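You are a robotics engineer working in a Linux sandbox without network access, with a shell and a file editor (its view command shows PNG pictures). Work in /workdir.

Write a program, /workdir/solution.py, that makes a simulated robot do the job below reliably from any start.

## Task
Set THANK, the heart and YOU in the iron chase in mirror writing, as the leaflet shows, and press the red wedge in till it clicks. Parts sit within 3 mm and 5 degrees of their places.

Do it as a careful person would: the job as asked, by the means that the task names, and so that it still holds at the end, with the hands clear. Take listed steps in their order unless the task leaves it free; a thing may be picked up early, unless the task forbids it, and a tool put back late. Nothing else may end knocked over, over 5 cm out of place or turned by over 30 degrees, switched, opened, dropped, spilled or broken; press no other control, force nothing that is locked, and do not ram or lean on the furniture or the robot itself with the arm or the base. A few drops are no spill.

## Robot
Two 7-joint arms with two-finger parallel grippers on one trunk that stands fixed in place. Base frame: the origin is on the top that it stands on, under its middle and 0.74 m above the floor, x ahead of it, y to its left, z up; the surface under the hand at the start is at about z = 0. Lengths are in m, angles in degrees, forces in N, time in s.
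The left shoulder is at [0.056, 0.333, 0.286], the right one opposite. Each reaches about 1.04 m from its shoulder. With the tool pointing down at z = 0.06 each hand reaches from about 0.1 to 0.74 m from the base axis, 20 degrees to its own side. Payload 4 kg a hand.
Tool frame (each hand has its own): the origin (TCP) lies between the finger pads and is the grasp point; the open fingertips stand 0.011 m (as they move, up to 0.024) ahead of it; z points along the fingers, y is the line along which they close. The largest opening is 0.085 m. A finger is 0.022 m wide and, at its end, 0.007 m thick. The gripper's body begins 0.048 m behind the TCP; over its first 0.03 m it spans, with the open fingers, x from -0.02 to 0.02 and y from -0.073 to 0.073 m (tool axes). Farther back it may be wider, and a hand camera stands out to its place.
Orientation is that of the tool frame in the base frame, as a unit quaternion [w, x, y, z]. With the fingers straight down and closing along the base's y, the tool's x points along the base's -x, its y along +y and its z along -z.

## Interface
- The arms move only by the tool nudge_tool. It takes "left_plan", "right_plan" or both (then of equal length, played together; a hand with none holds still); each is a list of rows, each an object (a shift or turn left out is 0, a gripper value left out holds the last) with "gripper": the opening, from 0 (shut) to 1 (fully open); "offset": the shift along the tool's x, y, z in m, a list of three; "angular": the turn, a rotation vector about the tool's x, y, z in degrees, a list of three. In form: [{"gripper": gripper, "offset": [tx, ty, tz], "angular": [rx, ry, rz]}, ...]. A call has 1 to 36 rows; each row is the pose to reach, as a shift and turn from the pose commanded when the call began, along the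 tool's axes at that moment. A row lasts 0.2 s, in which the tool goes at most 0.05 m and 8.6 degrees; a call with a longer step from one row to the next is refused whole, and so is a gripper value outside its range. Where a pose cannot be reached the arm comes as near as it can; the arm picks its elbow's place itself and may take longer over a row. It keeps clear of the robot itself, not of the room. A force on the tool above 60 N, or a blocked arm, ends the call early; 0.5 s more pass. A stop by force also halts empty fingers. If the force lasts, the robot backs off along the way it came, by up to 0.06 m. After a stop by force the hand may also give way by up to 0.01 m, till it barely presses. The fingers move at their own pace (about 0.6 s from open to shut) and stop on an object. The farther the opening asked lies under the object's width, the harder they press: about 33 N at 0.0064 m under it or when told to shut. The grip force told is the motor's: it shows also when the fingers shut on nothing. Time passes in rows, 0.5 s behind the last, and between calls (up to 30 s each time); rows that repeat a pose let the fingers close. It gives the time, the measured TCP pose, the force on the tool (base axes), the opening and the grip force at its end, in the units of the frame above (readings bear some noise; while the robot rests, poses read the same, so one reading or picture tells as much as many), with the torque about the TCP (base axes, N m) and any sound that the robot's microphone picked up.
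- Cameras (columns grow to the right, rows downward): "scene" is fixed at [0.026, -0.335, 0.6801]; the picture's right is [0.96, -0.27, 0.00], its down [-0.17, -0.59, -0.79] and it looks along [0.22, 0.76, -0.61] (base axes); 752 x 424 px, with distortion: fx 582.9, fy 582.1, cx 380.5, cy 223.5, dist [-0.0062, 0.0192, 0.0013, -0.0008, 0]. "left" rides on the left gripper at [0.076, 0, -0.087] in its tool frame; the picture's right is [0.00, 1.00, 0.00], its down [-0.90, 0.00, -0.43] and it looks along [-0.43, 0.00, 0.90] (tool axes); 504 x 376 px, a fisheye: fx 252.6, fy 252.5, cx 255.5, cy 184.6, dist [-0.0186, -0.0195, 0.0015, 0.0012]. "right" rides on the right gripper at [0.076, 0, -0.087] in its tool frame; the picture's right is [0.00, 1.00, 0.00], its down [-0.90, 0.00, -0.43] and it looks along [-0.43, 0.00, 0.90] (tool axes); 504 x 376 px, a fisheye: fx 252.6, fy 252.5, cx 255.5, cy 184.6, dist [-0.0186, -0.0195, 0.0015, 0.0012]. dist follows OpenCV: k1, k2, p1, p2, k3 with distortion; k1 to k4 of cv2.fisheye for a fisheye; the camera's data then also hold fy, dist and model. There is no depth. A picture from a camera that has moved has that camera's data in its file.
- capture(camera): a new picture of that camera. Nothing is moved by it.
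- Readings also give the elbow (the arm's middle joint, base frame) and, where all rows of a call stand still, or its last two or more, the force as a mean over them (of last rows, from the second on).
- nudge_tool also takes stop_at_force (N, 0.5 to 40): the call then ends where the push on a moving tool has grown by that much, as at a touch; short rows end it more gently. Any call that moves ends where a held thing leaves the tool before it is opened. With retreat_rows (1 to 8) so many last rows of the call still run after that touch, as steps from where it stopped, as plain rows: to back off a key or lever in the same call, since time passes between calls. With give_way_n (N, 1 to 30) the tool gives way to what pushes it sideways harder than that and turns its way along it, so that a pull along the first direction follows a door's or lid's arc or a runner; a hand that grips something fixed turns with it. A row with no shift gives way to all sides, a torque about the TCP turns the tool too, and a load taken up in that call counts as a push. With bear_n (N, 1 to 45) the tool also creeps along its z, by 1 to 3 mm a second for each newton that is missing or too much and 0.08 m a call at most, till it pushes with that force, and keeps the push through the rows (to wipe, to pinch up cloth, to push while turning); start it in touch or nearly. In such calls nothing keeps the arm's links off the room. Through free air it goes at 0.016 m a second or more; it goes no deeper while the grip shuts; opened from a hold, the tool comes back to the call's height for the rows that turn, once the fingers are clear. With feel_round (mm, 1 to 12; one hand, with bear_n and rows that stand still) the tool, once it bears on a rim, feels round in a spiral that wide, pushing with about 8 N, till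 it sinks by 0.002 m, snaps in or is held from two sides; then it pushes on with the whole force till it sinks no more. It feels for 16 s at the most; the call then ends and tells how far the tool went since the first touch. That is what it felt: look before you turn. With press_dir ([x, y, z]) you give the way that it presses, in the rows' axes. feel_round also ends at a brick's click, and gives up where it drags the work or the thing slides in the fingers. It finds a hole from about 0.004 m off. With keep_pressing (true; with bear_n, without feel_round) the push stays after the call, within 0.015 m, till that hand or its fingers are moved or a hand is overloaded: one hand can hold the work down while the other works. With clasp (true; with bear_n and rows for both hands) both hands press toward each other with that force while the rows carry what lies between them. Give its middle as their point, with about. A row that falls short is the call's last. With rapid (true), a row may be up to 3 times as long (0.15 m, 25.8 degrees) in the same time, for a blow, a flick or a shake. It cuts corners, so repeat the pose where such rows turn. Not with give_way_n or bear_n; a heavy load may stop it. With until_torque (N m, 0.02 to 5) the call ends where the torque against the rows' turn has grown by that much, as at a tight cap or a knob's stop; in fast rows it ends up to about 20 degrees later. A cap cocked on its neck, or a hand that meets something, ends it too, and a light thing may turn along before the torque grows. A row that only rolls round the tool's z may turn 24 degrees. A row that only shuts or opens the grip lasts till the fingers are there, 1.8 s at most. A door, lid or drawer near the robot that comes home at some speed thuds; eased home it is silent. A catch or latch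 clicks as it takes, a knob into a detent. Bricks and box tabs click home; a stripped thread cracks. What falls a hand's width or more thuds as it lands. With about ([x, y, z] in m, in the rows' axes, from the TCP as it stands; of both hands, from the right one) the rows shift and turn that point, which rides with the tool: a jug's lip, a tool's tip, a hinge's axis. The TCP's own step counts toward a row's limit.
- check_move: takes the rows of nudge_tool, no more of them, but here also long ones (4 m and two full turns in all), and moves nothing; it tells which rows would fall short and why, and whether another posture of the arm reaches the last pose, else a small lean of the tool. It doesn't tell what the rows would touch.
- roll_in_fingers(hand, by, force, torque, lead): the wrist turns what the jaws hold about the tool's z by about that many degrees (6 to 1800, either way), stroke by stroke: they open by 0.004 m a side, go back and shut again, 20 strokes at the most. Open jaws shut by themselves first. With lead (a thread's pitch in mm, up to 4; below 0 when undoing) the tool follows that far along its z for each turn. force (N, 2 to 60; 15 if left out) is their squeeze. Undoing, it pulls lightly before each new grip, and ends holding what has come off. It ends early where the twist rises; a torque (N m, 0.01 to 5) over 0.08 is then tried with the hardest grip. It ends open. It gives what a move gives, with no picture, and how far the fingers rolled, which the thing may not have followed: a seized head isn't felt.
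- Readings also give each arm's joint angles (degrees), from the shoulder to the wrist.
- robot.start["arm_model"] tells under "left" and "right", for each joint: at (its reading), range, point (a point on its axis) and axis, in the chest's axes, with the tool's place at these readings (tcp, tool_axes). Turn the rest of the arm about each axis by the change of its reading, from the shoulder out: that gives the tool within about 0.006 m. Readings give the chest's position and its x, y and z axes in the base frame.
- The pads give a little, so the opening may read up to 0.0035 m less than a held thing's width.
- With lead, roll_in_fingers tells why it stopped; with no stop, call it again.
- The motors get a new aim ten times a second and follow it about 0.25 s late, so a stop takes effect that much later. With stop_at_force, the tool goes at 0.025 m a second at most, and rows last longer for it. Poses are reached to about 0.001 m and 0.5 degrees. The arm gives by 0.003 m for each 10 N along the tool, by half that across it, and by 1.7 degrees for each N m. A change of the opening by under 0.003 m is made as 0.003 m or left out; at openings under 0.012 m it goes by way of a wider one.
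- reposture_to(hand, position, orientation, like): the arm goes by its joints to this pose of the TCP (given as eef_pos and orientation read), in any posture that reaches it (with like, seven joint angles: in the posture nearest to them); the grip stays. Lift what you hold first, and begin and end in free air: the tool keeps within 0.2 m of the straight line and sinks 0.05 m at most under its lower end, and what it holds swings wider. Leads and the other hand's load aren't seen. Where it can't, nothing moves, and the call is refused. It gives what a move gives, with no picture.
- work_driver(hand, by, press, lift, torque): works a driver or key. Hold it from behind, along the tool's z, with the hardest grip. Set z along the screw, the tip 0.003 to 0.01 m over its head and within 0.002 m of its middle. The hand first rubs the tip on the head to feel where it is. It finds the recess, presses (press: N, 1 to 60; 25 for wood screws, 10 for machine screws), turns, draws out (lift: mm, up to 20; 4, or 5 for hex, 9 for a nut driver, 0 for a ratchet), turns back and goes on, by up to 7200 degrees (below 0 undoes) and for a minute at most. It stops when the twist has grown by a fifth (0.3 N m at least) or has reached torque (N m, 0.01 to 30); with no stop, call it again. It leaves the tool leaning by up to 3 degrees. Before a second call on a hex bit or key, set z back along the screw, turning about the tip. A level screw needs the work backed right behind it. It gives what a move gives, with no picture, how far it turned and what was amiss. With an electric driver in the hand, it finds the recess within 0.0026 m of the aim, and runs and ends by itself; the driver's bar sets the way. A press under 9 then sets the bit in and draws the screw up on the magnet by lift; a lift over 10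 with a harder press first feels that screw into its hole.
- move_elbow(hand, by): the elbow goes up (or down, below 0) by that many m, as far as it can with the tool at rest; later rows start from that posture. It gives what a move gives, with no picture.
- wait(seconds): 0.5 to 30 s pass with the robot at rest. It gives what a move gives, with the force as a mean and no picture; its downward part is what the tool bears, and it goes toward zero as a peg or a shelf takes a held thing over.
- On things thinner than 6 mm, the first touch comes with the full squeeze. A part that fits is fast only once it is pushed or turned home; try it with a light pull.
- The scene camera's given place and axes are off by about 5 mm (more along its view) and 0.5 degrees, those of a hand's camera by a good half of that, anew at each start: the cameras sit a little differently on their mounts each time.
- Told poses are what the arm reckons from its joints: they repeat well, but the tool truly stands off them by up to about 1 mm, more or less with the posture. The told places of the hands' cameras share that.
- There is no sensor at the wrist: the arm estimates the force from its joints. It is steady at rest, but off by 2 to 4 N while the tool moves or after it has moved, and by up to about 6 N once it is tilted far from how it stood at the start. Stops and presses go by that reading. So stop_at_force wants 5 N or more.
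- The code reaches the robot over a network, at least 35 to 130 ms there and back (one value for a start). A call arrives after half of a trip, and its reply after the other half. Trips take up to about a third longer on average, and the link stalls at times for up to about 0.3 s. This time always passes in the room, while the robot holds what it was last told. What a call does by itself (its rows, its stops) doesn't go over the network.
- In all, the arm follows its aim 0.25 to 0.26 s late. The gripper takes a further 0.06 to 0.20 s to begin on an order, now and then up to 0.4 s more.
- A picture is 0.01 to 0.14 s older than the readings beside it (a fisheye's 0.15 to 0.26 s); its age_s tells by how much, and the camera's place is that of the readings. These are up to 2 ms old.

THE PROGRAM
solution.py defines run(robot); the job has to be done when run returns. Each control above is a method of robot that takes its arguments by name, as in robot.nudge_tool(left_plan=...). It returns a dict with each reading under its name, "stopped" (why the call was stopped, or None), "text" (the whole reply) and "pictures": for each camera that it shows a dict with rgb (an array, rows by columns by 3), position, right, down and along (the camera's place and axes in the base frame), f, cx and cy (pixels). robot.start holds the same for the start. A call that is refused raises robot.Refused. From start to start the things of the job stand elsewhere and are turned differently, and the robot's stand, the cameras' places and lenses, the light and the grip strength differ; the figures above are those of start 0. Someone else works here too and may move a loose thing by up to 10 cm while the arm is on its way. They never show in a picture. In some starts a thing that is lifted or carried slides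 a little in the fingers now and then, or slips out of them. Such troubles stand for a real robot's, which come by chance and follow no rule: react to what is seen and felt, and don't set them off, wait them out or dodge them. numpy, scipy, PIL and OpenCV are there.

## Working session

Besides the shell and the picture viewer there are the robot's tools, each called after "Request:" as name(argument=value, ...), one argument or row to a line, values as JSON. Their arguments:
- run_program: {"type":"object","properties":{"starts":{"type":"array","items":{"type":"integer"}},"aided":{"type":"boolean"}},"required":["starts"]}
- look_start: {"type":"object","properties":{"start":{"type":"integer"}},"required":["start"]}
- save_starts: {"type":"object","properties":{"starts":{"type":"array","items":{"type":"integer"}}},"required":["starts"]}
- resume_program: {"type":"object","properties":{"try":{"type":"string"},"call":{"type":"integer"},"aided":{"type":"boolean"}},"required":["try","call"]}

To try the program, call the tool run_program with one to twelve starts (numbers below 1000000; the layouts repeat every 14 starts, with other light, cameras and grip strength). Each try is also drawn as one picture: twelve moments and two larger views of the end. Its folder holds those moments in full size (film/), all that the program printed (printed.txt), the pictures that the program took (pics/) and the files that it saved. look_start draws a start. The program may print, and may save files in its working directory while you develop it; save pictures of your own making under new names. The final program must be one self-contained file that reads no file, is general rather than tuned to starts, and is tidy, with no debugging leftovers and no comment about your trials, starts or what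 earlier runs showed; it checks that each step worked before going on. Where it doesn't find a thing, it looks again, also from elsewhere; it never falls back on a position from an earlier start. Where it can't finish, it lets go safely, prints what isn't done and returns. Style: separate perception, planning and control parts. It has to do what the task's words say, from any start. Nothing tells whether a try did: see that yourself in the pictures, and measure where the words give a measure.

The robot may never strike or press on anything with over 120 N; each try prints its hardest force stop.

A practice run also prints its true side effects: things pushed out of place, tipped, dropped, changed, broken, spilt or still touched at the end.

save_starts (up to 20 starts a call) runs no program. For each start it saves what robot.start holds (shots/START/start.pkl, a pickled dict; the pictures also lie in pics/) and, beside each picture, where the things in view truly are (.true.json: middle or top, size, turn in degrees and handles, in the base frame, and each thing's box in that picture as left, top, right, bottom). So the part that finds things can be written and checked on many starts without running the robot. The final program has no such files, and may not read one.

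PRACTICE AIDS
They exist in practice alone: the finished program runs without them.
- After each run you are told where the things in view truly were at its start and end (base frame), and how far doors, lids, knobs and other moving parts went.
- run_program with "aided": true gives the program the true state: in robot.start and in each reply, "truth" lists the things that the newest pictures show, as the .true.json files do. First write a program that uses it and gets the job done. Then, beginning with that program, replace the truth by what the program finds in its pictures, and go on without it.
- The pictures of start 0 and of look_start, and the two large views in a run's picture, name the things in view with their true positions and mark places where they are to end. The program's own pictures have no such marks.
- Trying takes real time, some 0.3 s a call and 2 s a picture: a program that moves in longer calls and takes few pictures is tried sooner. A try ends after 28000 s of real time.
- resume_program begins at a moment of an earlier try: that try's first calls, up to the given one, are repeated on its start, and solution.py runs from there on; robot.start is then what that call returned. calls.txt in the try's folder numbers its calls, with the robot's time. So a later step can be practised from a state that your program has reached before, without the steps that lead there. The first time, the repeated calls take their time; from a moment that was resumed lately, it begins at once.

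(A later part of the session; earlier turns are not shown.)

```bash
cd /workdir && cat src/b_type.py src/f_scene.py src/g_reach.py
```

```text
def arc(centre, radii, start, end, power=1.0):
    """Points on an ellipse between two angles in degrees; a power below 1 squares it off."""
    angles = np.linspace(start, end, 2 + abs(end - start) // 20) * DEG
    circle = np.stack([np.cos(angles), np.sin(angles)], axis=1)
    return (np.sign(circle) * np.abs(circle) ** power * radii + centre).tolist()


def mirrored(half):
    return half + [(-x, y) for x, y in reversed(half)]


def half_turned(half):
    return half + [(-x, -y) for x, y in half]


# Width of each block and the outline of its raised face in millimetres, as seen from above: in mirror writing.
FACES = {
    "T": (19, mirrored([(8, 11.8), (8, 7.9), (2, 7.9), (2, -11.8)])),
    "H": (22, mirrored([(5.5, 2), (5.5, 11.8), (9.5, 11.8), (9.5, -11.8), (5.5, -11.8), (5.5, -2)])),
    "A": (23, mirrored([(0, 6), (2.7, -1.8), (0, -1.8), (0, -6), (4.3, -6), (6, -11.8), (10, -11.8), (2.8, 11.8),
                        (0, 11.8)])),
    "N": (22, half_turned([(-9.5, -11.8), (-9.5, 11.8), (-5.6, 11.8), (-5.6, -4), (5, 11.8)])),
    "K": (21, [(9, 11.8), (5, 11.8), (5, 2.3), (-4, 11.8), (-8.8, 11.8), (-0.7, 2), (-8.8, -11.8), (-4, -11.8),
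               (2.3, -2), (5, -4), (5, -11.8), (9, -11.8)]),
    "heart": (26, mirrored([(0, 8)] + arc((5.6, 5.5), (6, 6), 140, -35) + [(0, -12)])),
    "Y": (22, mirrored([(0, 4), (5.3, 11.6), (10, 11.6), (2, -0.3), (2, -11.8)])),
    "O": (20, arc((0, 0), (8.8, 11.9), 0, 360, 0.8) + arc((0, 0), (4.6, 7.7), 360, 0, 0.8)),
    "U": (20, mirrored(arc((0, -3), (4.6, 4.6), -90, 0) + [(4.6, 11.8), (8.5, 11.8)]
                       + arc((0, -3), (8.5, 8.6), 0, -90))),
    "S": (18, half_turned(arc((0, 5), (7.2, 6.9), 150, -70) + arc((0, -5), (3.2, 2.9), 110, 330))),
    "E": (17, [(7, 11.8), (-7, 11.8), (-7, 7.8), (3, 7.8), (3, 2), (-5, 2), (-5, -2), (3, -2), (3, -7.8), (-7, -7.8),
               (-7, -11.8), (7, -11.8)]),
}
LINE = ("T", "H", "A", "N", "K", "heart", "Y", "O", "U", "wedge")
SAME_TURNED_ROUND = ("H", "N", "O", "S", "wedge")
RELIEF = 2.5 * MM
CHAMFER = 3.5 * MM
SKIN = np.array([p for p in itertools.product(np.linspace(-1, 1, 7), repeat=3) if np.sort(np.abs(p))[1] == 1])


class Shape:
    """A kind of piece about the middle of its bounding box: a convex body and, on type, a raised face."""

    def __init__(self, name, size, outline=()):
        self.name, self.half = name, np.array(size) * MM / 2
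        self.skin = SKIN * self.half
        self.face = np.array([[(x * MM, y * MM, self.half[2] - RELIEF * k) for x, y in outline] for k in (1, 0.5, 0)])
        self.middle = -UP * RELIEF / 2 * bool(outline)
        self.body = CORNERS * (self.half + self.middle) + self.middle
        if name == "wedge":
            low = CORNERS[:, 2] < 0
            foot, inward = self.body[low], CORNERS[low] * (-1, 0, 0)
            self.body = np.vstack([self.body[~low], foot + UP * CHAMFER, foot + inward * CHAMFER])
        ends = self.body.min(axis=0), self.body.max(axis=0)
        self.sides = [(axis, sign, end[axis], np.isclose(self.body[:, axis], end[axis]))
                      for axis in range(3) for sign, end in zip((-1, 1), ends)]
        self.redness = np.float32({"wedge": (1, 1, 1, 1), "heart": (0, 0, 0, 1)}.get(name, (0, 0, 0, 0)))


SHAPES = {name: Shape(name, (width, 28, 23), outline) for name, (width, outline) in FACES.items()}
SHAPES["wedge"] = Shape("wedge", (18, 28, 20))
PLAIN_BLOCK = Shape("block", (23.5, 23.5, 22))


# ======================================================================================================
# Perception: keeping track of where everything is
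# ======================================================================================================

CLEAR_LEAD = 1.35  # by this factor a fit has to beat every other reading of a piece
POOR_FIT = 0.4  # a fit that leaves this share of a patch unexplained is no piece


@dataclass(eq=False)
class Piece:
    fit: Fit
    views: list  # the pictures since it last moved
    read: bool = False  # whether its kind and its way up are known
    guesses: list = field(default_factory=list)  # the fits that those pictures don't rule out
    looks: list = field(default_factory=list)  # the directions from which a closer look has been tried
    moves: int = 0  # how often it has been put down
    slides: int = 0  # how often it has slid in the fingers
    misses: int = 0  # how often in a row it couldn't be taken up

    @property
    def name(self):
        return self.fit.shape.name

    @property
    def upright(self):
        return self.fit.pose.R[2, 2] > 0.7

    @property
    def spare(self):
        return self.read and self.name not in LINE

    def doubt(self, views):
        """Has the piece read anew, starting from these views."""
        self.views, self.looks, self.read = list(views), [], False


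class Scene:
    def __init__(self, board, leaflet, chase=None):
        self.board, self.leaflet, self.chase = board, leaflet, chase  # there is no chase till a survey has found it
        self.pieces, self.last_seen = [], {}

    def others(self, piece):
        return [other for other in self.pieces if other is not piece]

    def surroundings(self, piece=None):
        return Surroundings(self.board, self.chase, self.leaflet, [other.fit.box for other in self.others(piece)])

    def named(self, name):
        return next((piece for piece in self.pieces if piece.read and piece.name == name), None)

    def slot(self, name):
        """Where a piece belongs: the type is set close from the start of the line, the wedge fills the rest."""
        before = sum(2 * SHAPES[other].half[0] + 0.1 * MM for other in LINE[:LINE.index(name)])
        half = SHAPES[name].half
        x = CHANNEL_HALF[0] - before - half[0]
        if name == LINE[-1]:
            x = (x + half[0] - CHANNEL_HALF[0]) / 2
        return self.chase * Pose((x, 0, CHASE_FLOOR + half[2]))

    def is_set(self, piece):
        if piece is None or piece.name not in LINE or piece.fit.level != CHASE_FLOOR:
            return False
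        slot = self.slot(piece.name)
        return np.linalg.norm(piece.fit.pose.p - slot.p) < 3 * MM and any(
            pose.angle_to(slot) < 7 * DEG for pose in piece.fit.twins())

    def still_to_set(self):
        return [name for name in LINE if not self.is_set(self.named(name))]

    def remove(self, piece):
        self.pieces.remove(piece)
        self.last_seen[piece.name] = piece.fit.pose.p

    def add_pieces(self, views):
        new = [Piece(Fit(PLAIN_BLOCK, Pose(spot)), list(views)) for spot in piece_spots(views, self.surroundings())]
        self.pieces += new
        for piece in new:
            self.identify(piece)

    def try_slot(self, name, view):
        """Adds the piece if the view shows it in its slot, where it doesn't stand out from what is next to it."""
        piece = Piece(Fit(SHAPES[name], self.slot(name), level=CHASE_FLOOR), [view])
        patches = patches_of([view], piece.fit.box.grown(3 * MM), self.surroundings())
        free = all(np.linalg.norm(other.fit.pose.p - piece.fit.pose.p) > 14 * MM for other in self.pieces)
        note("try_slot", name, patches and round(missed_share(patches, piece.fit), 2))  # dev
        if free and patches and missed_share(patches, piece.fit) < POOR_FIT:
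            self.pieces.append(piece)
            self.identify(piece)

    def identify(self, piece):
        """Fits the piece to all its views. What was thought so far stands unless something else fits clearly better."""
        old, surroundings, new = piece.fit, self.surroundings(piece), piece.fit.shape is PLAIN_BLOCK
        patches = patches_of(piece.views, old.box.grown(5 * MM if new else 3 * MM), surroundings)
        if not patches:
            return self.remove(piece) if new else None
        taken = {other.name for other in self.others(piece) if other.read}

        def doubt(fit):
            return fit.doubt * (1.25 if fit.shape.name in taken else 1)

        kept = [] if new else [fitted(patches, old.shape, old.pose, old.level, surroundings)]
        fits = sorted(kept + (rivals(patches, kept[0], surroundings) if piece.read else
                              recognise(patches, old.pose.p, surroundings)), key=doubt)
        stands = kept and kept[0].doubt < (1.3 if piece.read else 1.1) * doubt(fits[0])
        piece.fit = best = kept[0] if stands else fits[0]
        note("identify", piece, fits, patches)  # dev
        if missed_share(patches, best) > POOR_FIT:
            return self.remove(piece)
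        piece.guesses = [fit for fit in fits if doubt(fit) < CLEAR_LEAD * doubt(best)]
        face_seen = not best.shape.face.size or any(
            patch.distance < 0.3 and patch.frame.R[:, 2] @ best.pose.R[:, 2] < -0.5 for patch in patches)
        piece.read = bool(piece.read and stands) or face_seen and all(best.agrees_with(fit) for fit in piece.guesses)
        for other in self.others(piece):
            other.read = other.read and not (piece.read and other.name == piece.name)
            if np.linalg.norm(other.fit.pose.p - best.pose.p) < 12 * MM:
                self.remove(other)

    def take_in(self, view):
        """Forgets the pieces that the view shows to be gone and adds those that it newly shows."""
        for piece in list(self.pieces):
            for patch in patches_of([view], piece.fit.box.grown(3 * MM), self.surroundings(piece)):
                if patch.lacks(piece.fit):
                    note("gone", piece, patch.distance)  # dev
                    self.remove(piece)
                else:
                    piece.views.append(view)
        self.add_pieces([view])

    def confirm(self, piece, view):
        """Measures a piece in a close view that has been taken in. Tells whether it is there as it was thought to be."""
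        if piece not in self.pieces:
            return False
        old, surroundings = piece.fit, self.surroundings(piece)
        close = patches_of([view], old.box.grown(3 * MM), surroundings)
        if not close:
            note("unseen", piece)  # dev
            return True
        glimpse = refine(close, old.shape, refine(close, old.shape, old.pose, FLAT, blur=2.0).pose, FLAT)
        note("confirm", piece, glimpse, close)  # dev
        if not near(glimpse.pose, old.pose, 5 * MM, 10 * DEG) or missed_share(close, glimpse) > 0.3:
            piece.doubt([view])
        self.identify(piece)
        if piece.read and piece.fit.level is not None:
            piece.fit = fitted(close, piece.fit.shape, piece.fit.pose, piece.fit.level, surroundings)
        return piece in self.pieces and piece.fit.shape is old.shape and near(piece.fit.pose, old.pose, 7 * MM, 12 * DEG)

    def chase_gone(self, view):
        """Whether the mat shows where the chase's rim should be."""
        rim = self.chase.to_world(CHASE_OUTER[0] - 6 * MM * CHASE_OUTER[1])
        green = view.values(view.green, rim)[np.linalg.norm(rim - view.pose.p, axis=1) < 0.3]
        return (green > 0.7).sum() > 12 + 0.15 * np.isfinite(green).sum()

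    def measure_chase(self, views):
        """Fits the chase anew; what stands in it is taken to have moved along. Tells whether its rim was found."""
        chase, share = fit_chase(views, self.chase, [piece.fit.box for piece in self.pieces], (5, 4, 3, 2), 2 * MM)
        note("chase", self.chase, chase, share)  # dev
        if share > 0.5:
            for piece in self.pieces:
                if piece.fit.level == CHASE_FLOOR:
                    piece.fit = replace(piece.fit, pose=chase * self.chase.inverse() * piece.fit.pose)
            self.chase = chase
        return share > 0.5

    def slid_hold(self, view, tool, load):
        """The pose in the tool frame to which a held piece has slid, as far as one view tells; None if it hasn't."""
        bare = copy.copy(view)
        bare.load, pose, shape = [], tool * load.pose, load.shape
        patches = [Patch(bare, Box(pose, shape.half).grown(4 * MM), self.surroundings())]
        across = np.cross(tool.R[:, 1], patches[0].frame.R[:, 2])
        freedoms = np.array([np.r_[across, 0, 0, 0], np.r_[0, 0, 0, tool.R[:, 1]]])
        fit = refine(patches, shape, refine(patches, shape, pose, freedoms, blur=2.0).pose, freedoms)
        as_grasped = np.square(mismatch(patches, shape, pose)).sum()
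        note("hold", shape, pose, fit, as_grasped, patches)  # dev
        slid = fit.cost < 0.65 * as_grasped and not near(fit.pose, pose, 2 * MM, 7 * DEG)
        return tool.inverse() * fit.pose if slid else None


# ======================================================================================================
# Planning: what an arm can reach, and by which way
# ======================================================================================================

SHOULDERS = {"left": np.array([0.06, 0.33, 0.286]), "right": np.array([0.06, -0.33, 0.286])}
SIDES = tuple(SHOULDERS)
UPPER_ARM, FOREARM, WRIST_TO_TCP = 0.4208, 0.3143, 0.3095
WRIST_RANGE = (0.262, 0.718)
ROW_SHIFT, ROW_TURN = 45 * MM, 8 * DEG
RESTING = {"left": (65 * DEG, 0.36, 0.27, 0, 0, 0), "right": (5 * DEG, 0.33, 0.25, 0, 0, 0)}
TOOL_DOWN = np.diag([1.0, -1.0, -1.0])  # fingers down, camera towards +x


def posture(side, p, R):
    """Wrist distance, elbow height and the three wrist angles of the elbow-up posture, for stacks of tool poses."""
    wrist = p - WRIST_TO_TCP * R[..., 2] - SHOULDERS[side]
    distance, radial = np.linalg.norm(wrist, axis=-1), unit(wrist * (1, 1, 0))
    lift = np.arcsin(wrist[..., 2] / distance) + np.arccos(
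        np.clip((UPPER_ARM ** 2 + distance ** 2 - FOREARM ** 2) / (2 * UPPER_ARM * distance), -1, 1))
    elbow = UPPER_ARM * (np.cos(lift)[..., None] * radial + np.sin(lift)[..., None] * UP)
    forearm, sideways = unit(wrist - elbow), np.cross(radial, UP)
    m = np.stack([np.cross(sideways, forearm), sideways, forearm], axis=-2) @ R
    twist = np.arctan2(m[..., 1, 0] - m[..., 0, 1], m[..., 0, 0] + m[..., 1, 1])
    swing = np.arctan2(m[..., 1, 2], np.abs(m[..., 0, 2]) + 0.1) * np.sign(m[..., 0, 2])
    bend = np.arccos(np.clip(m[..., 2, 2], -1, 1)) * -np.sign(m[..., 0, 2])
    return distance, elbow[..., 2] + SHOULDERS[side][2], swing, bend, twist - swing


def strain(side, p, R):
    """How awkward tool poses are for an arm: about 0 when easy, infinite when out of reach."""
    distance, _, swing, bend, roll = posture(side, p, R)
    reached = ((distance > WRIST_RANGE[0]) & (distance < WRIST_RANGE[1]) & (np.abs(bend) < 110 * DEG)
               & (np.abs(roll) < 140 * DEG) & (np.abs(heading(side, p, R)[5]) < 140 * DEG))
    cost = (ramp(np.abs(roll), 90 * DEG, 140 * DEG) + ramp(np.abs(swing), 30 * DEG, 90 * DEG)
            + ramp(-bend, -10 * DEG, 30 * DEG) + ramp(distance, 0.69, 0.73) + ramp(-distance, -0.29, -0.25))
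    return np.where(reached, 0.3 * cost, np.inf)


def heading(side, p, R):
    """Coordinates in which straight lines are natural for the arm: the wrist's bearing and radius from the
    shoulder, the TCP's height, the tool's lean (outward, sideways) and its roll from 'camera outward'."""
    wrist = p - WRIST_TO_TCP * R[..., 2] - SHOULDERS[side]
    radial = unit(wrist * (1, 1, 0))
    m = np.stack([radial, np.cross(radial, UP), radial * 0 - UP], axis=-2) @ R
    return (np.arctan2(wrist[..., 1], wrist[..., 0]), np.hypot(wrist[..., 0], wrist[..., 1]), p[..., 2],
            m[..., 0, 2], m[..., 1, 2], np.arctan2(m[..., 1, 0] - m[..., 0, 1], m[..., 0, 0] + m[..., 1, 1]))


def from_heading(side, bearing, radius, height, outward, sideways, roll):
    lean = np.array([-sideways, outward, 0])
    R = about_z(bearing) @ TOOL_DOWN @ turn(unit(lean) * math.asin(np.linalg.norm(lean))) @ about_z(roll)
    wrist = SHOULDERS[side] + radius * np.array([math.cos(bearing), math.sin(bearing), 0])
    return Pose((*(wrist + WRIST_TO_TCP * R[:, 2])[:2], height), R)


def stacked(poses):
    return np.array([pose.p for pose in poses]), np.array([pose.R for pose in poses])


def swing_between(side, start, end, rise=0.0):
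    """Poses on the arm's natural way from start to end, arched by rise and at most one row apart."""
    a, b = (np.array(heading(side, pose.p, pose.R)) for pose in (start, end))

    def way(count):
        return [from_heading(side, *(a + t * (b - a) + np.eye(6)[2] * rise * min(1, 4 * t, 4 - 4 * t)))
                for t in np.arange(count) / count] + [end]

    rough = way(12)
    rows = max(max(np.linalg.norm(p.p - q.p) / ROW_SHIFT, p.angle_to(q) / ROW_TURN) for p, q in zip(rough, rough[1:]))
    return way(math.ceil(13 * rows + 0.01))[1:]


def clearance(p, R, parts, obstacles):
    """The least gap between boxes that lie along the tool's axes and the obstacles, for stacks of tool poses."""
    centres, halves = np.array([part.pose.p for part in parts]), np.array([part.half for part in parts])
    least, own = np.full(len(p), np.inf), np.broadcast_to(np.eye(3), R.shape)
    for obstacle in obstacles:
        other, offset = obstacle.pose.R.T @ R, (obstacle.pose.p - p)[:, None] @ R
        crossed = unit(np.cross(own[:, :, None], other[:, None])).reshape(-1, 9, 3)
        axes = np.concatenate([own, other, crossed], axis=1)
        spread = np.abs(axes @ other.transpose(0, 2, 1)) @ obstacle.half
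        gaps = np.abs(axes @ offset.transpose(0, 2, 1) - axes @ centres.T) - np.abs(axes) @ halves.T
        least = np.minimum(least, (gaps - spread[..., None]).max(axis=1).min(axis=1))
    return least


def clear_ways(side, start, end, parts, obstacles):
    """Ways from start to end, lowest first, that come no nearer to anything than their ends do or than is safe."""
    wanted = min(12 * MM, clearance(*stacked([start, end]), parts, obstacles).min() - 2 * MM)
    for rise in (0, 0.03, 0.07, 0.12):
        poses = swing_between(side, start, end, rise)
        if clearance(*stacked(poses), parts, obstacles).min() > wanted:
            yield poses


def looking_at(point, bearing, slope, distance):
    """The tool pose whose camera sees point a little above the fingers, from that bearing and slope off vertical."""
    eye = point + distance * direction_of(bearing, slope)
    R = about_z(bearing) @ turn((0, slope - 15 * DEG, 0)) @ TOOL_DOWN
    return Pose(eye - R @ CAMERA_ON_TOOL, R)


def viewpoints(point, direction, distance, leeway, obstacles, busy_side):
    """Arms and tool poses that see a point from within leeway of that direction, the best first."""
    options = []
    for bearing, slope in itertools.product(np.arange(0, 360, 15) * DEG, np.arange(0, 61, 15) * DEG):
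        misfit = angle_between(direction_of(bearing, slope), direction)
        if misfit < leeway:
            aside = abs(wrap(bearing - math.atan2(direction[1], direction[0])))
            options.append((2 * misfit + 0.6 * aside, looking_at(point, bearing, slope, distance)))
    p, R = stacked([pose for _, pose in options])
    blocked = np.where(clearance(p, R, hand_boxes(FULL_OPENING), obstacles) > 12 * MM, 0, np.inf)
    options = [(misfit + cost, side, pose) for side in SIDES
               for (misfit, pose), cost in zip(options, blocked + strain(side, p, R) + 0.8 * (side != busy_side))]
    return [(side, pose) for cost, side, pose in sorted(options, key=lambda option: option[0]) if cost < np.inf]
```

```bash
cd /workdir && cat src/h_grasp.py src/k_arm.py
```

```text
# ======================================================================================================
# Planning: where to look, how to grasp and where to put a piece down on its way
# ======================================================================================================

CARRY_HEIGHT = 54 * MM  # of a carried piece's underside
FINGER_ROOM = 12 * MM  # the jaws open by this much more than a piece is wide
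SETTING_DEPTH = 8 * MM  # how far down a piece the fingers reach to set it; the rim lies just under that
MOST_TILT = 56 * DEG
LEAST_GAP = 0.5 * MM


def obstacles(scene, piece=None):
    """All that the hand has to keep clear of, but for this piece. Well beyond the board's ends it stays high."""
    pieces = [other.fit.box.grown(0 if scene.is_set(other) else 2 * MM if other.read else 3.5 * MM)
              for other in scene.others(piece)]
    beyond = [span((s * 440, s * 900), (-300, 300), (0, 120)).moved(scene.board) for s in (-1, 1)]
    beyond = [box for box in beyond if piece is None or box.distance(piece.fit.pose.p) > 50 * MM]
    work = chase_boxes(scene.chase) + pieces if scene.chase else [Box(scene.board, (*(BOARD_HALF + 40 * MM), 44 * MM))]
    return [TABLE, board_box(scene.board), leaflet_box(scene.leaflet).grown(6 * MM), *ROBOT_BOXES, *beyond, *work]


def survey_stations(board, number):
    """Points of the board and directions to see them from, that cover it; each round's differ from the last."""
    return [(board.to_world((0.3 - 0.075 * i, (-0.1, 0.06)[(i + number) % 2], 0.02)),
             direction_of(board.yaw + (180, 80, 250, 150)[(i + number // 2) % 4] * DEG, 15 * DEG)) for i in range(9)]


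def next_look(piece):
    """A direction, not tried yet, from which a piece might be read; the wedge's way up shows at its ends."""
    for fit in piece.guesses:
        x, y, normal = fit.pose.R.T
        if not fit.shape.face.size:
            ways = [UP + y, UP - y]
        elif normal[2] > 0.7:
            ways = [normal + 0.45 * aside for aside in (x, -x, y, -y)]
        else:
            ways = [UP + normal]
        for way in ways:
            if way[2] > 0.5 and all(angle_between(way, tried) > 25 * DEG for tried in piece.looks):
                return unit(way)
    return None


@dataclass(eq=False)
class Grasp:
    tool: Pose  # in the piece's frame
    width: float
    cost: float
    sets: bool  # whether the piece can be set in the chase with it


@lru_cache(maxsize=None)
def grasps_of(shape):
    def grasp(closing, approach, tip, cost, sets=False):
        width = 2 * abs(closing @ shape.half)
        R = np.stack([np.cross(closing, approach), closing, approach], axis=1)
        return Grasp(Pose(tip - approach * tip_advance(width), R), width, cost, sets)

    grasps, axes = [], np.eye(3)
    for axis, sign, angle in itertools.product(range(3), (-1, 1), np.arange(0, 360, 15) * DEG):
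        approach = turn(axes[axis] * angle) @ axes[axis - 1]
        middle = shape.middle * (1 - axes[axis])
        on_face = 0.4 * (axis == 2 and shape.face.size > 0)
        grasps += [grasp(sign * axes[axis], approach, middle + reach * MM * approach, cost + on_face)
                   for reach, cost in ((4, 0), (0, 0.08), (-3.5, 0.25))]
    shoulder = shape.half[2] + 2 * shape.middle[2]
    for sign, tilt, neighbour in itertools.product((-1, 1), np.arange(-18, 25, 6) * DEG, (-1, 1)):
        slope = np.array([math.cos(tilt), 0, -math.sin(tilt)]) * PAD_HALF_WIDTH
        x = shape.half[0] - 1.2 * MM - slope[0] - max(0, SETTING_DEPTH * math.tan(tilt))
        tip = np.array([neighbour * x, 0, shoulder - SETTING_DEPTH + abs(slope[2])])
        approach = -np.array([neighbour * math.sin(tilt), 0, math.cos(tilt)])
        grasps.append(grasp(sign * axes[1], approach, tip, 0.1 + abs(tilt) * (0.6 if tilt > 0 else 1.5), True))
    return grasps


def grasping_parts(width):
    """The open hand with a margin round its far parts, and the shut pads."""
    hand = hand_boxes(width + FINGER_ROOM)
    return hand[:6] + [box.grown(3 * MM) for box in hand[6:]] + gripper_boxes(width)[:2]


def grasp_costs(grasps, places, things):
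    """What each grasp costs each arm at each of some places close together; infinite where it can't be made."""
    (p, R), (offset, turned) = stacked(places), stacked([grasp.tool for grasp in grasps])
    things = [box for box in things if box.distance(p[0]) < 0.13 or box.corners()[:, 2].max() > 60 * MM]
    p, R = p[:, None] + np.einsum("pij,gj->pgi", R, offset), R[:, None] @ turned
    tilt, widths = np.arccos(np.clip(-R[..., 2, 2], -1, 1)), np.array([grasp.width for grasp in grasps])
    costs = np.full((*tilt.shape, len(SIDES)), np.inf)
    for width in np.unique(widths):
        which = (tilt < MOST_TILT) & (widths == width)
        gap = clearance(p[which], R[which], grasping_parts(width), things)
        cost = np.where(gap > LEAST_GAP, 0.5 * ramp(-gap, -5 * MM, 0), np.inf) + 0.4 * ramp(tilt[which], 0.2, 1)
        costs[which] = cost[:, None] + np.stack([np.maximum(strain(side, p[which], R[which]), strain(
            side, p[which] + UP * 45 * MM, R[which])) for side in SIDES], axis=1)
    return costs + np.array([grasp.cost for grasp in grasps])[:, None]


def free_spots(scene, piece):
    """A few points on the mat, well apart, with the most room round them."""
    points = ground_grid(scene.board.shifted(UP * BOARD_TOP), BOARD_HALF - 30 * MM, 15 * MM).reshape(-1, 3)
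    low = [other.fit.box for other in scene.others(piece)] + chase_boxes(scene.chase)
    tall = ROBOT_BOXES + [leaflet_box(scene.leaflet)]
    room = np.min([box.distance(points) for box in low] + [0.6 * box.distance(points) for box in tall], axis=0)
    room = np.where(room > 30 * MM, np.minimum(room, 65 * MM) - 0.01 * np.linalg.norm(points - piece.fit.pose.p, axis=1), 0)
    spots = []
    while len(spots) < 7 and room.max() > 0:
        spots.append(points[room.argmax()])
        room[np.linalg.norm(points - spots[-1], axis=1) < 85 * MM] = 0
    return spots


@dataclass
class Step:
    side: str
    grasp: Grasp
    place: Fit


class Routes:
    """The ways of getting a piece into its slot: at once, or by putting it down and taking it anew on the way."""

    def __init__(self, scene, piece, may_turn_over=True):
        self.scene, self.piece, self.may_turn_over = scene, piece, may_turn_over
        self.shape, self.grasps = piece.fit.shape, grasps_of(piece.fit.shape)

    @cached_property
    def slots(self):
        """The piece's poses in its slot, and the costs of setting it so."""
        poses = Fit(self.shape, self.scene.slot(self.shape.name if self.shape.name in LINE else LINE[0])).twins()
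        slot = Box(poses[0], self.shape.half)
        things = [box for box in obstacles(self.scene, self.piece) if slot.distance(box.pose.p) > 60 * MM
                  or box.half.max() > 20 * MM]
        neighbour = Box(slot.pose * Pose((slot.half[0] + 10 * MM, 0, 0)), (10 * MM, *slot.half[1:]))
        costs = grasp_costs(self.grasps, poses, things + [neighbour])
        costs[:, [not grasp.sets for grasp in self.grasps]] = np.inf
        return [Fit(self.shape, pose, level=CHASE_FLOOR) for pose in poses], costs

    @cached_property
    def stages(self):
        """Poses on free spots, and the costs of putting the piece there and of all the moves that are then left."""
        turns = [about_z(yaw * DEG) @ R for R in CUBE_TURNS for yaw in (0, 30, 60)]
        things, poses, costs = obstacles(self.scene, self.piece), [], [self.slots[1][:0]]
        for spot in free_spots(self.scene, self.piece):
            poses += [laid_flat(self.shape, Pose(spot, R), BOARD_TOP) for R in turns]
            costs.append(grasp_costs(self.grasps, poses[-len(turns):], things))
        costs, left = np.concatenate(costs), np.full(len(poses), 20.0)
        for _ in range(4):
            onward = np.concatenate([self.slots[1], costs + left[:, None, None]]).min(axis=0)
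            left = np.minimum(left, 1 + (costs + onward).min(axis=(1, 2)))
        left += [0.5 * np.linalg.norm(pose.p - self.piece.fit.pose.p) for pose in poses]
        return [Fit(self.shape, pose, level=BOARD_TOP) for pose in poses], costs + left[:, None, None]

    def cheapest_first(self, places, costs):
        for index in np.argsort(costs, axis=None)[:np.isfinite(costs).sum()]:
            place, *rest = np.unravel_index(index, costs.shape)
            if self.may_turn_over or places[place].pose.R[2] @ self.piece.fit.pose.R[2] > 0.7:
                yield places[place], *rest

    def steps(self, may_set):
        """The next steps that there are, those into the slot first."""
        picking = grasp_costs(self.grasps, [self.piece.fit.pose], obstacles(self.scene, self.piece))[0]
        for kind in ("slots", "stages")[0 if may_set else 1:]:
            places, costs = getattr(self, kind)
            for place, grasp, side in self.cheapest_first(places, costs + picking):
                yield Step(SIDES[side], self.grasps[grasp], place)

    def stages_for(self, step):
        """Free places at which the piece can be put down, once it is held as that step has it."""
        places, costs = self.stages
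        for place, in self.cheapest_first(places, costs[:, self.grasps.index(step.grasp), SIDES.index(step.side)]):
            yield place


def in_the_way(scene, piece):
    """The pieces that lie in the piece's slot or where the fingers have to be to set it."""
    slot, earlier = Box(scene.slot(piece.name), piece.fit.shape.half), LINE[:LINE.index(piece.name)]
    return [other for other in scene.others(piece) if not (other.name in earlier and scene.is_set(other))
            and slot.distance(other.fit.pose.to_world(other.fit.shape.skin)).min() < 16 * MM]


def crowding(scene, piece):
    """The loose pieces that may keep the fingers from a piece, the nearest first."""
    gaps = {other: np.linalg.norm(other.fit.pose.p - piece.fit.pose.p) for other in scene.others(piece)}
    return sorted((other for other in gaps if gaps[other] < 55 * MM and not scene.is_set(other)), key=gaps.get)


def raised(tool, box):
    """The tool pose straight above this one at which a piece held as this box is carried."""
    return tool.shifted(UP * max(CARRY_HEIGHT - box.corners()[:, 2].min(), 35 * MM))


def backed_off(tool):
    """The tool pose from which open fingers slide down over a piece without moving across it."""
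    way = unit(UP - tool.R[:, 1] * tool.R[2, 1])
    return tool.shifted(way * 45 * MM)


def pressing_poses(scene, wedge):
    """Arms and tool poses whose shut fingertips stand on the middle of the wedge, the easiest first."""
    top, options = scene.slot(wedge.name) * Pose((-MM, 0, wedge.fit.shape.half[2])), []
    for tilt, roll in itertools.product(np.arange(-18, 19, 6) * DEG, np.arange(4) * math.pi / 2):
        R = top.R @ turn((0, tilt, 0)) @ about_z(roll) @ TOOL_DOWN
        corners = CORNERS * (PAD_HALF_WIDTH, 7 * MM, 0) @ R.T + tip_advance(0) * R[:, 2]
        tool = Pose(top.p - corners[corners[:, 2] < corners[:, 2].min() + 0.1 * MM].mean(axis=0), R)
        if clearance(*stacked([tool]), hand_boxes(0), obstacles(scene, wedge))[0] > 2 * MM:
            options += [(float(strain(side, tool.p, tool.R)) + abs(tilt) / 2, side, tool) for side in SIDES]
    return [(side, tool) for cost, side, tool in sorted(options, key=lambda option: option[0]) if cost < np.inf]


# ======================================================================================================
# Control: one arm
# ======================================================================================================


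class Arm:
    """Moves one hand and takes its pictures. Rows count from the commanded pose, so that is kept as aim."""

    def __init__(self, robot, side):
        self.robot, self.side, self.reply = robot, side, robot.start
        self.aim, self.opening = self.pose, self.width
        self.mount = np.zeros(6)
        self.load = None  # the fit of what the fingers hold, in the tool frame
        self.entry_aside = 0.0  # how far off the channel's measured middle its pieces have gone in
        self.heard = ""

    def reading(self, name):
        return self.reply[f"{self.side}_{name}"]

    @property
    def pose(self):
        w, x, y, z = self.reading("orientation")
        return Pose(self.reading("eef_pos"), Rotation.from_quat((x, y, z, w)).as_matrix())

    @property
    def width(self):
        return self.reading("gripper_width")

    @property
    def parts(self):
        """The hand and its load as boxes along the tool's axes."""
        load = [Box(Pose(self.load.pose.p), np.abs(self.load.pose.R) @ self.load.shape.half)] if self.load else []
        return hand_boxes(self.width) + load

    def rows(self, poses):
        rows, spin = [], np.zeros(3)
        for pose in poses:
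            short = turn_vector(self.aim.R.T @ pose.R)
            spin = min(short, short - 2 * math.pi * unit(short), key=lambda way: np.linalg.norm(way - spin))
            rows.append({"offset": self.aim.to_local(pose.p).tolist(), "angular": (spin / DEG).tolist(),
                         "gripper": float(np.clip(self.opening / FULL_OPENING, 0, 1))})
        return rows

    def follow(self, waypoints, step=ROW_SHIFT, rest=0, **options):
        """Goes through the waypoints in straight lines, then rests for some rows. Tells whether it arrived."""
        poses = [self.aim]
        for end in waypoints:
            start = poses[-1]
            shift, spin = end.p - start.p, turn_vector(start.R.T @ end.R)
            count = max(1, math.ceil(np.linalg.norm(shift) / step), math.ceil(np.linalg.norm(spin) / ROW_TURN))
            poses += [Pose(start.p + shift * t, start.R @ turn(spin * t)) for t in np.arange(1, count + 1) / count]
        poses = poses[1:] + poses[-1:] * rest
        while poses:
            count = next((i for i, pose in enumerate(poses) if i == 36 or pose.angle_to(self.aim) > 170 * DEG),
                         len(poses))
            part, poses = poses[:count], poses[count:]
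            self.reply = self.robot.nudge_tool(**{f"{self.side}_plan": self.rows(part)}, **options)
            self.heard += str(self.reply.get("heard", ""))
            if self.reply["stopped"] or "out of reach" in self.reply["text"]:
                note("stopped", self, part[-1])  # dev
                self.aim = self.pose
                return False
            self.aim = part[-1]
        return True

    def settle_at(self, pose):
        """From rest close by, goes to the pose as measured rather than as commanded."""
        self.aim = self.pose
        return self.follow([pose], rest=1)

    def feel_to(self, pose, force=7):
        """Goes straight to the pose unless it touches something first. Tells how far short of it that leaves it."""
        self.follow([pose], step=5 * MM, stop_at_force=force)
        return np.linalg.norm(self.pose.p - pose.p)

    def can_follow(self, *legs):
        """Asks the robot whether it would get along these lists of poses without meeting a limit or itself."""
        poses = [leg[i] for leg in legs
                 for i in np.unique(np.linspace(len(leg) - 1, 0, 36 // len(legs)).round().astype(int))]
        reply = self.robot.check_move(**{f"{self.side}_plan": self.rows(poses)})
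        note("check", reply)  # dev
        return "every row is in reach" in reply["text"]

    def set_opening(self, opening):
        if abs(opening - self.opening) > MM:
            self.opening = opening
            self.follow([self.aim])

    def view_of(self, picture):
        return View(picture, self.mount, [box.moved(self.pose) for box in gripper_boxes(self.width)],
                    [self.load.box.grown(2 * MM).moved(self.pose)] if self.load else [])

    def look(self):
        return self.view_of(self.robot.capture(camera=self.side)["pictures"][self.side])
```

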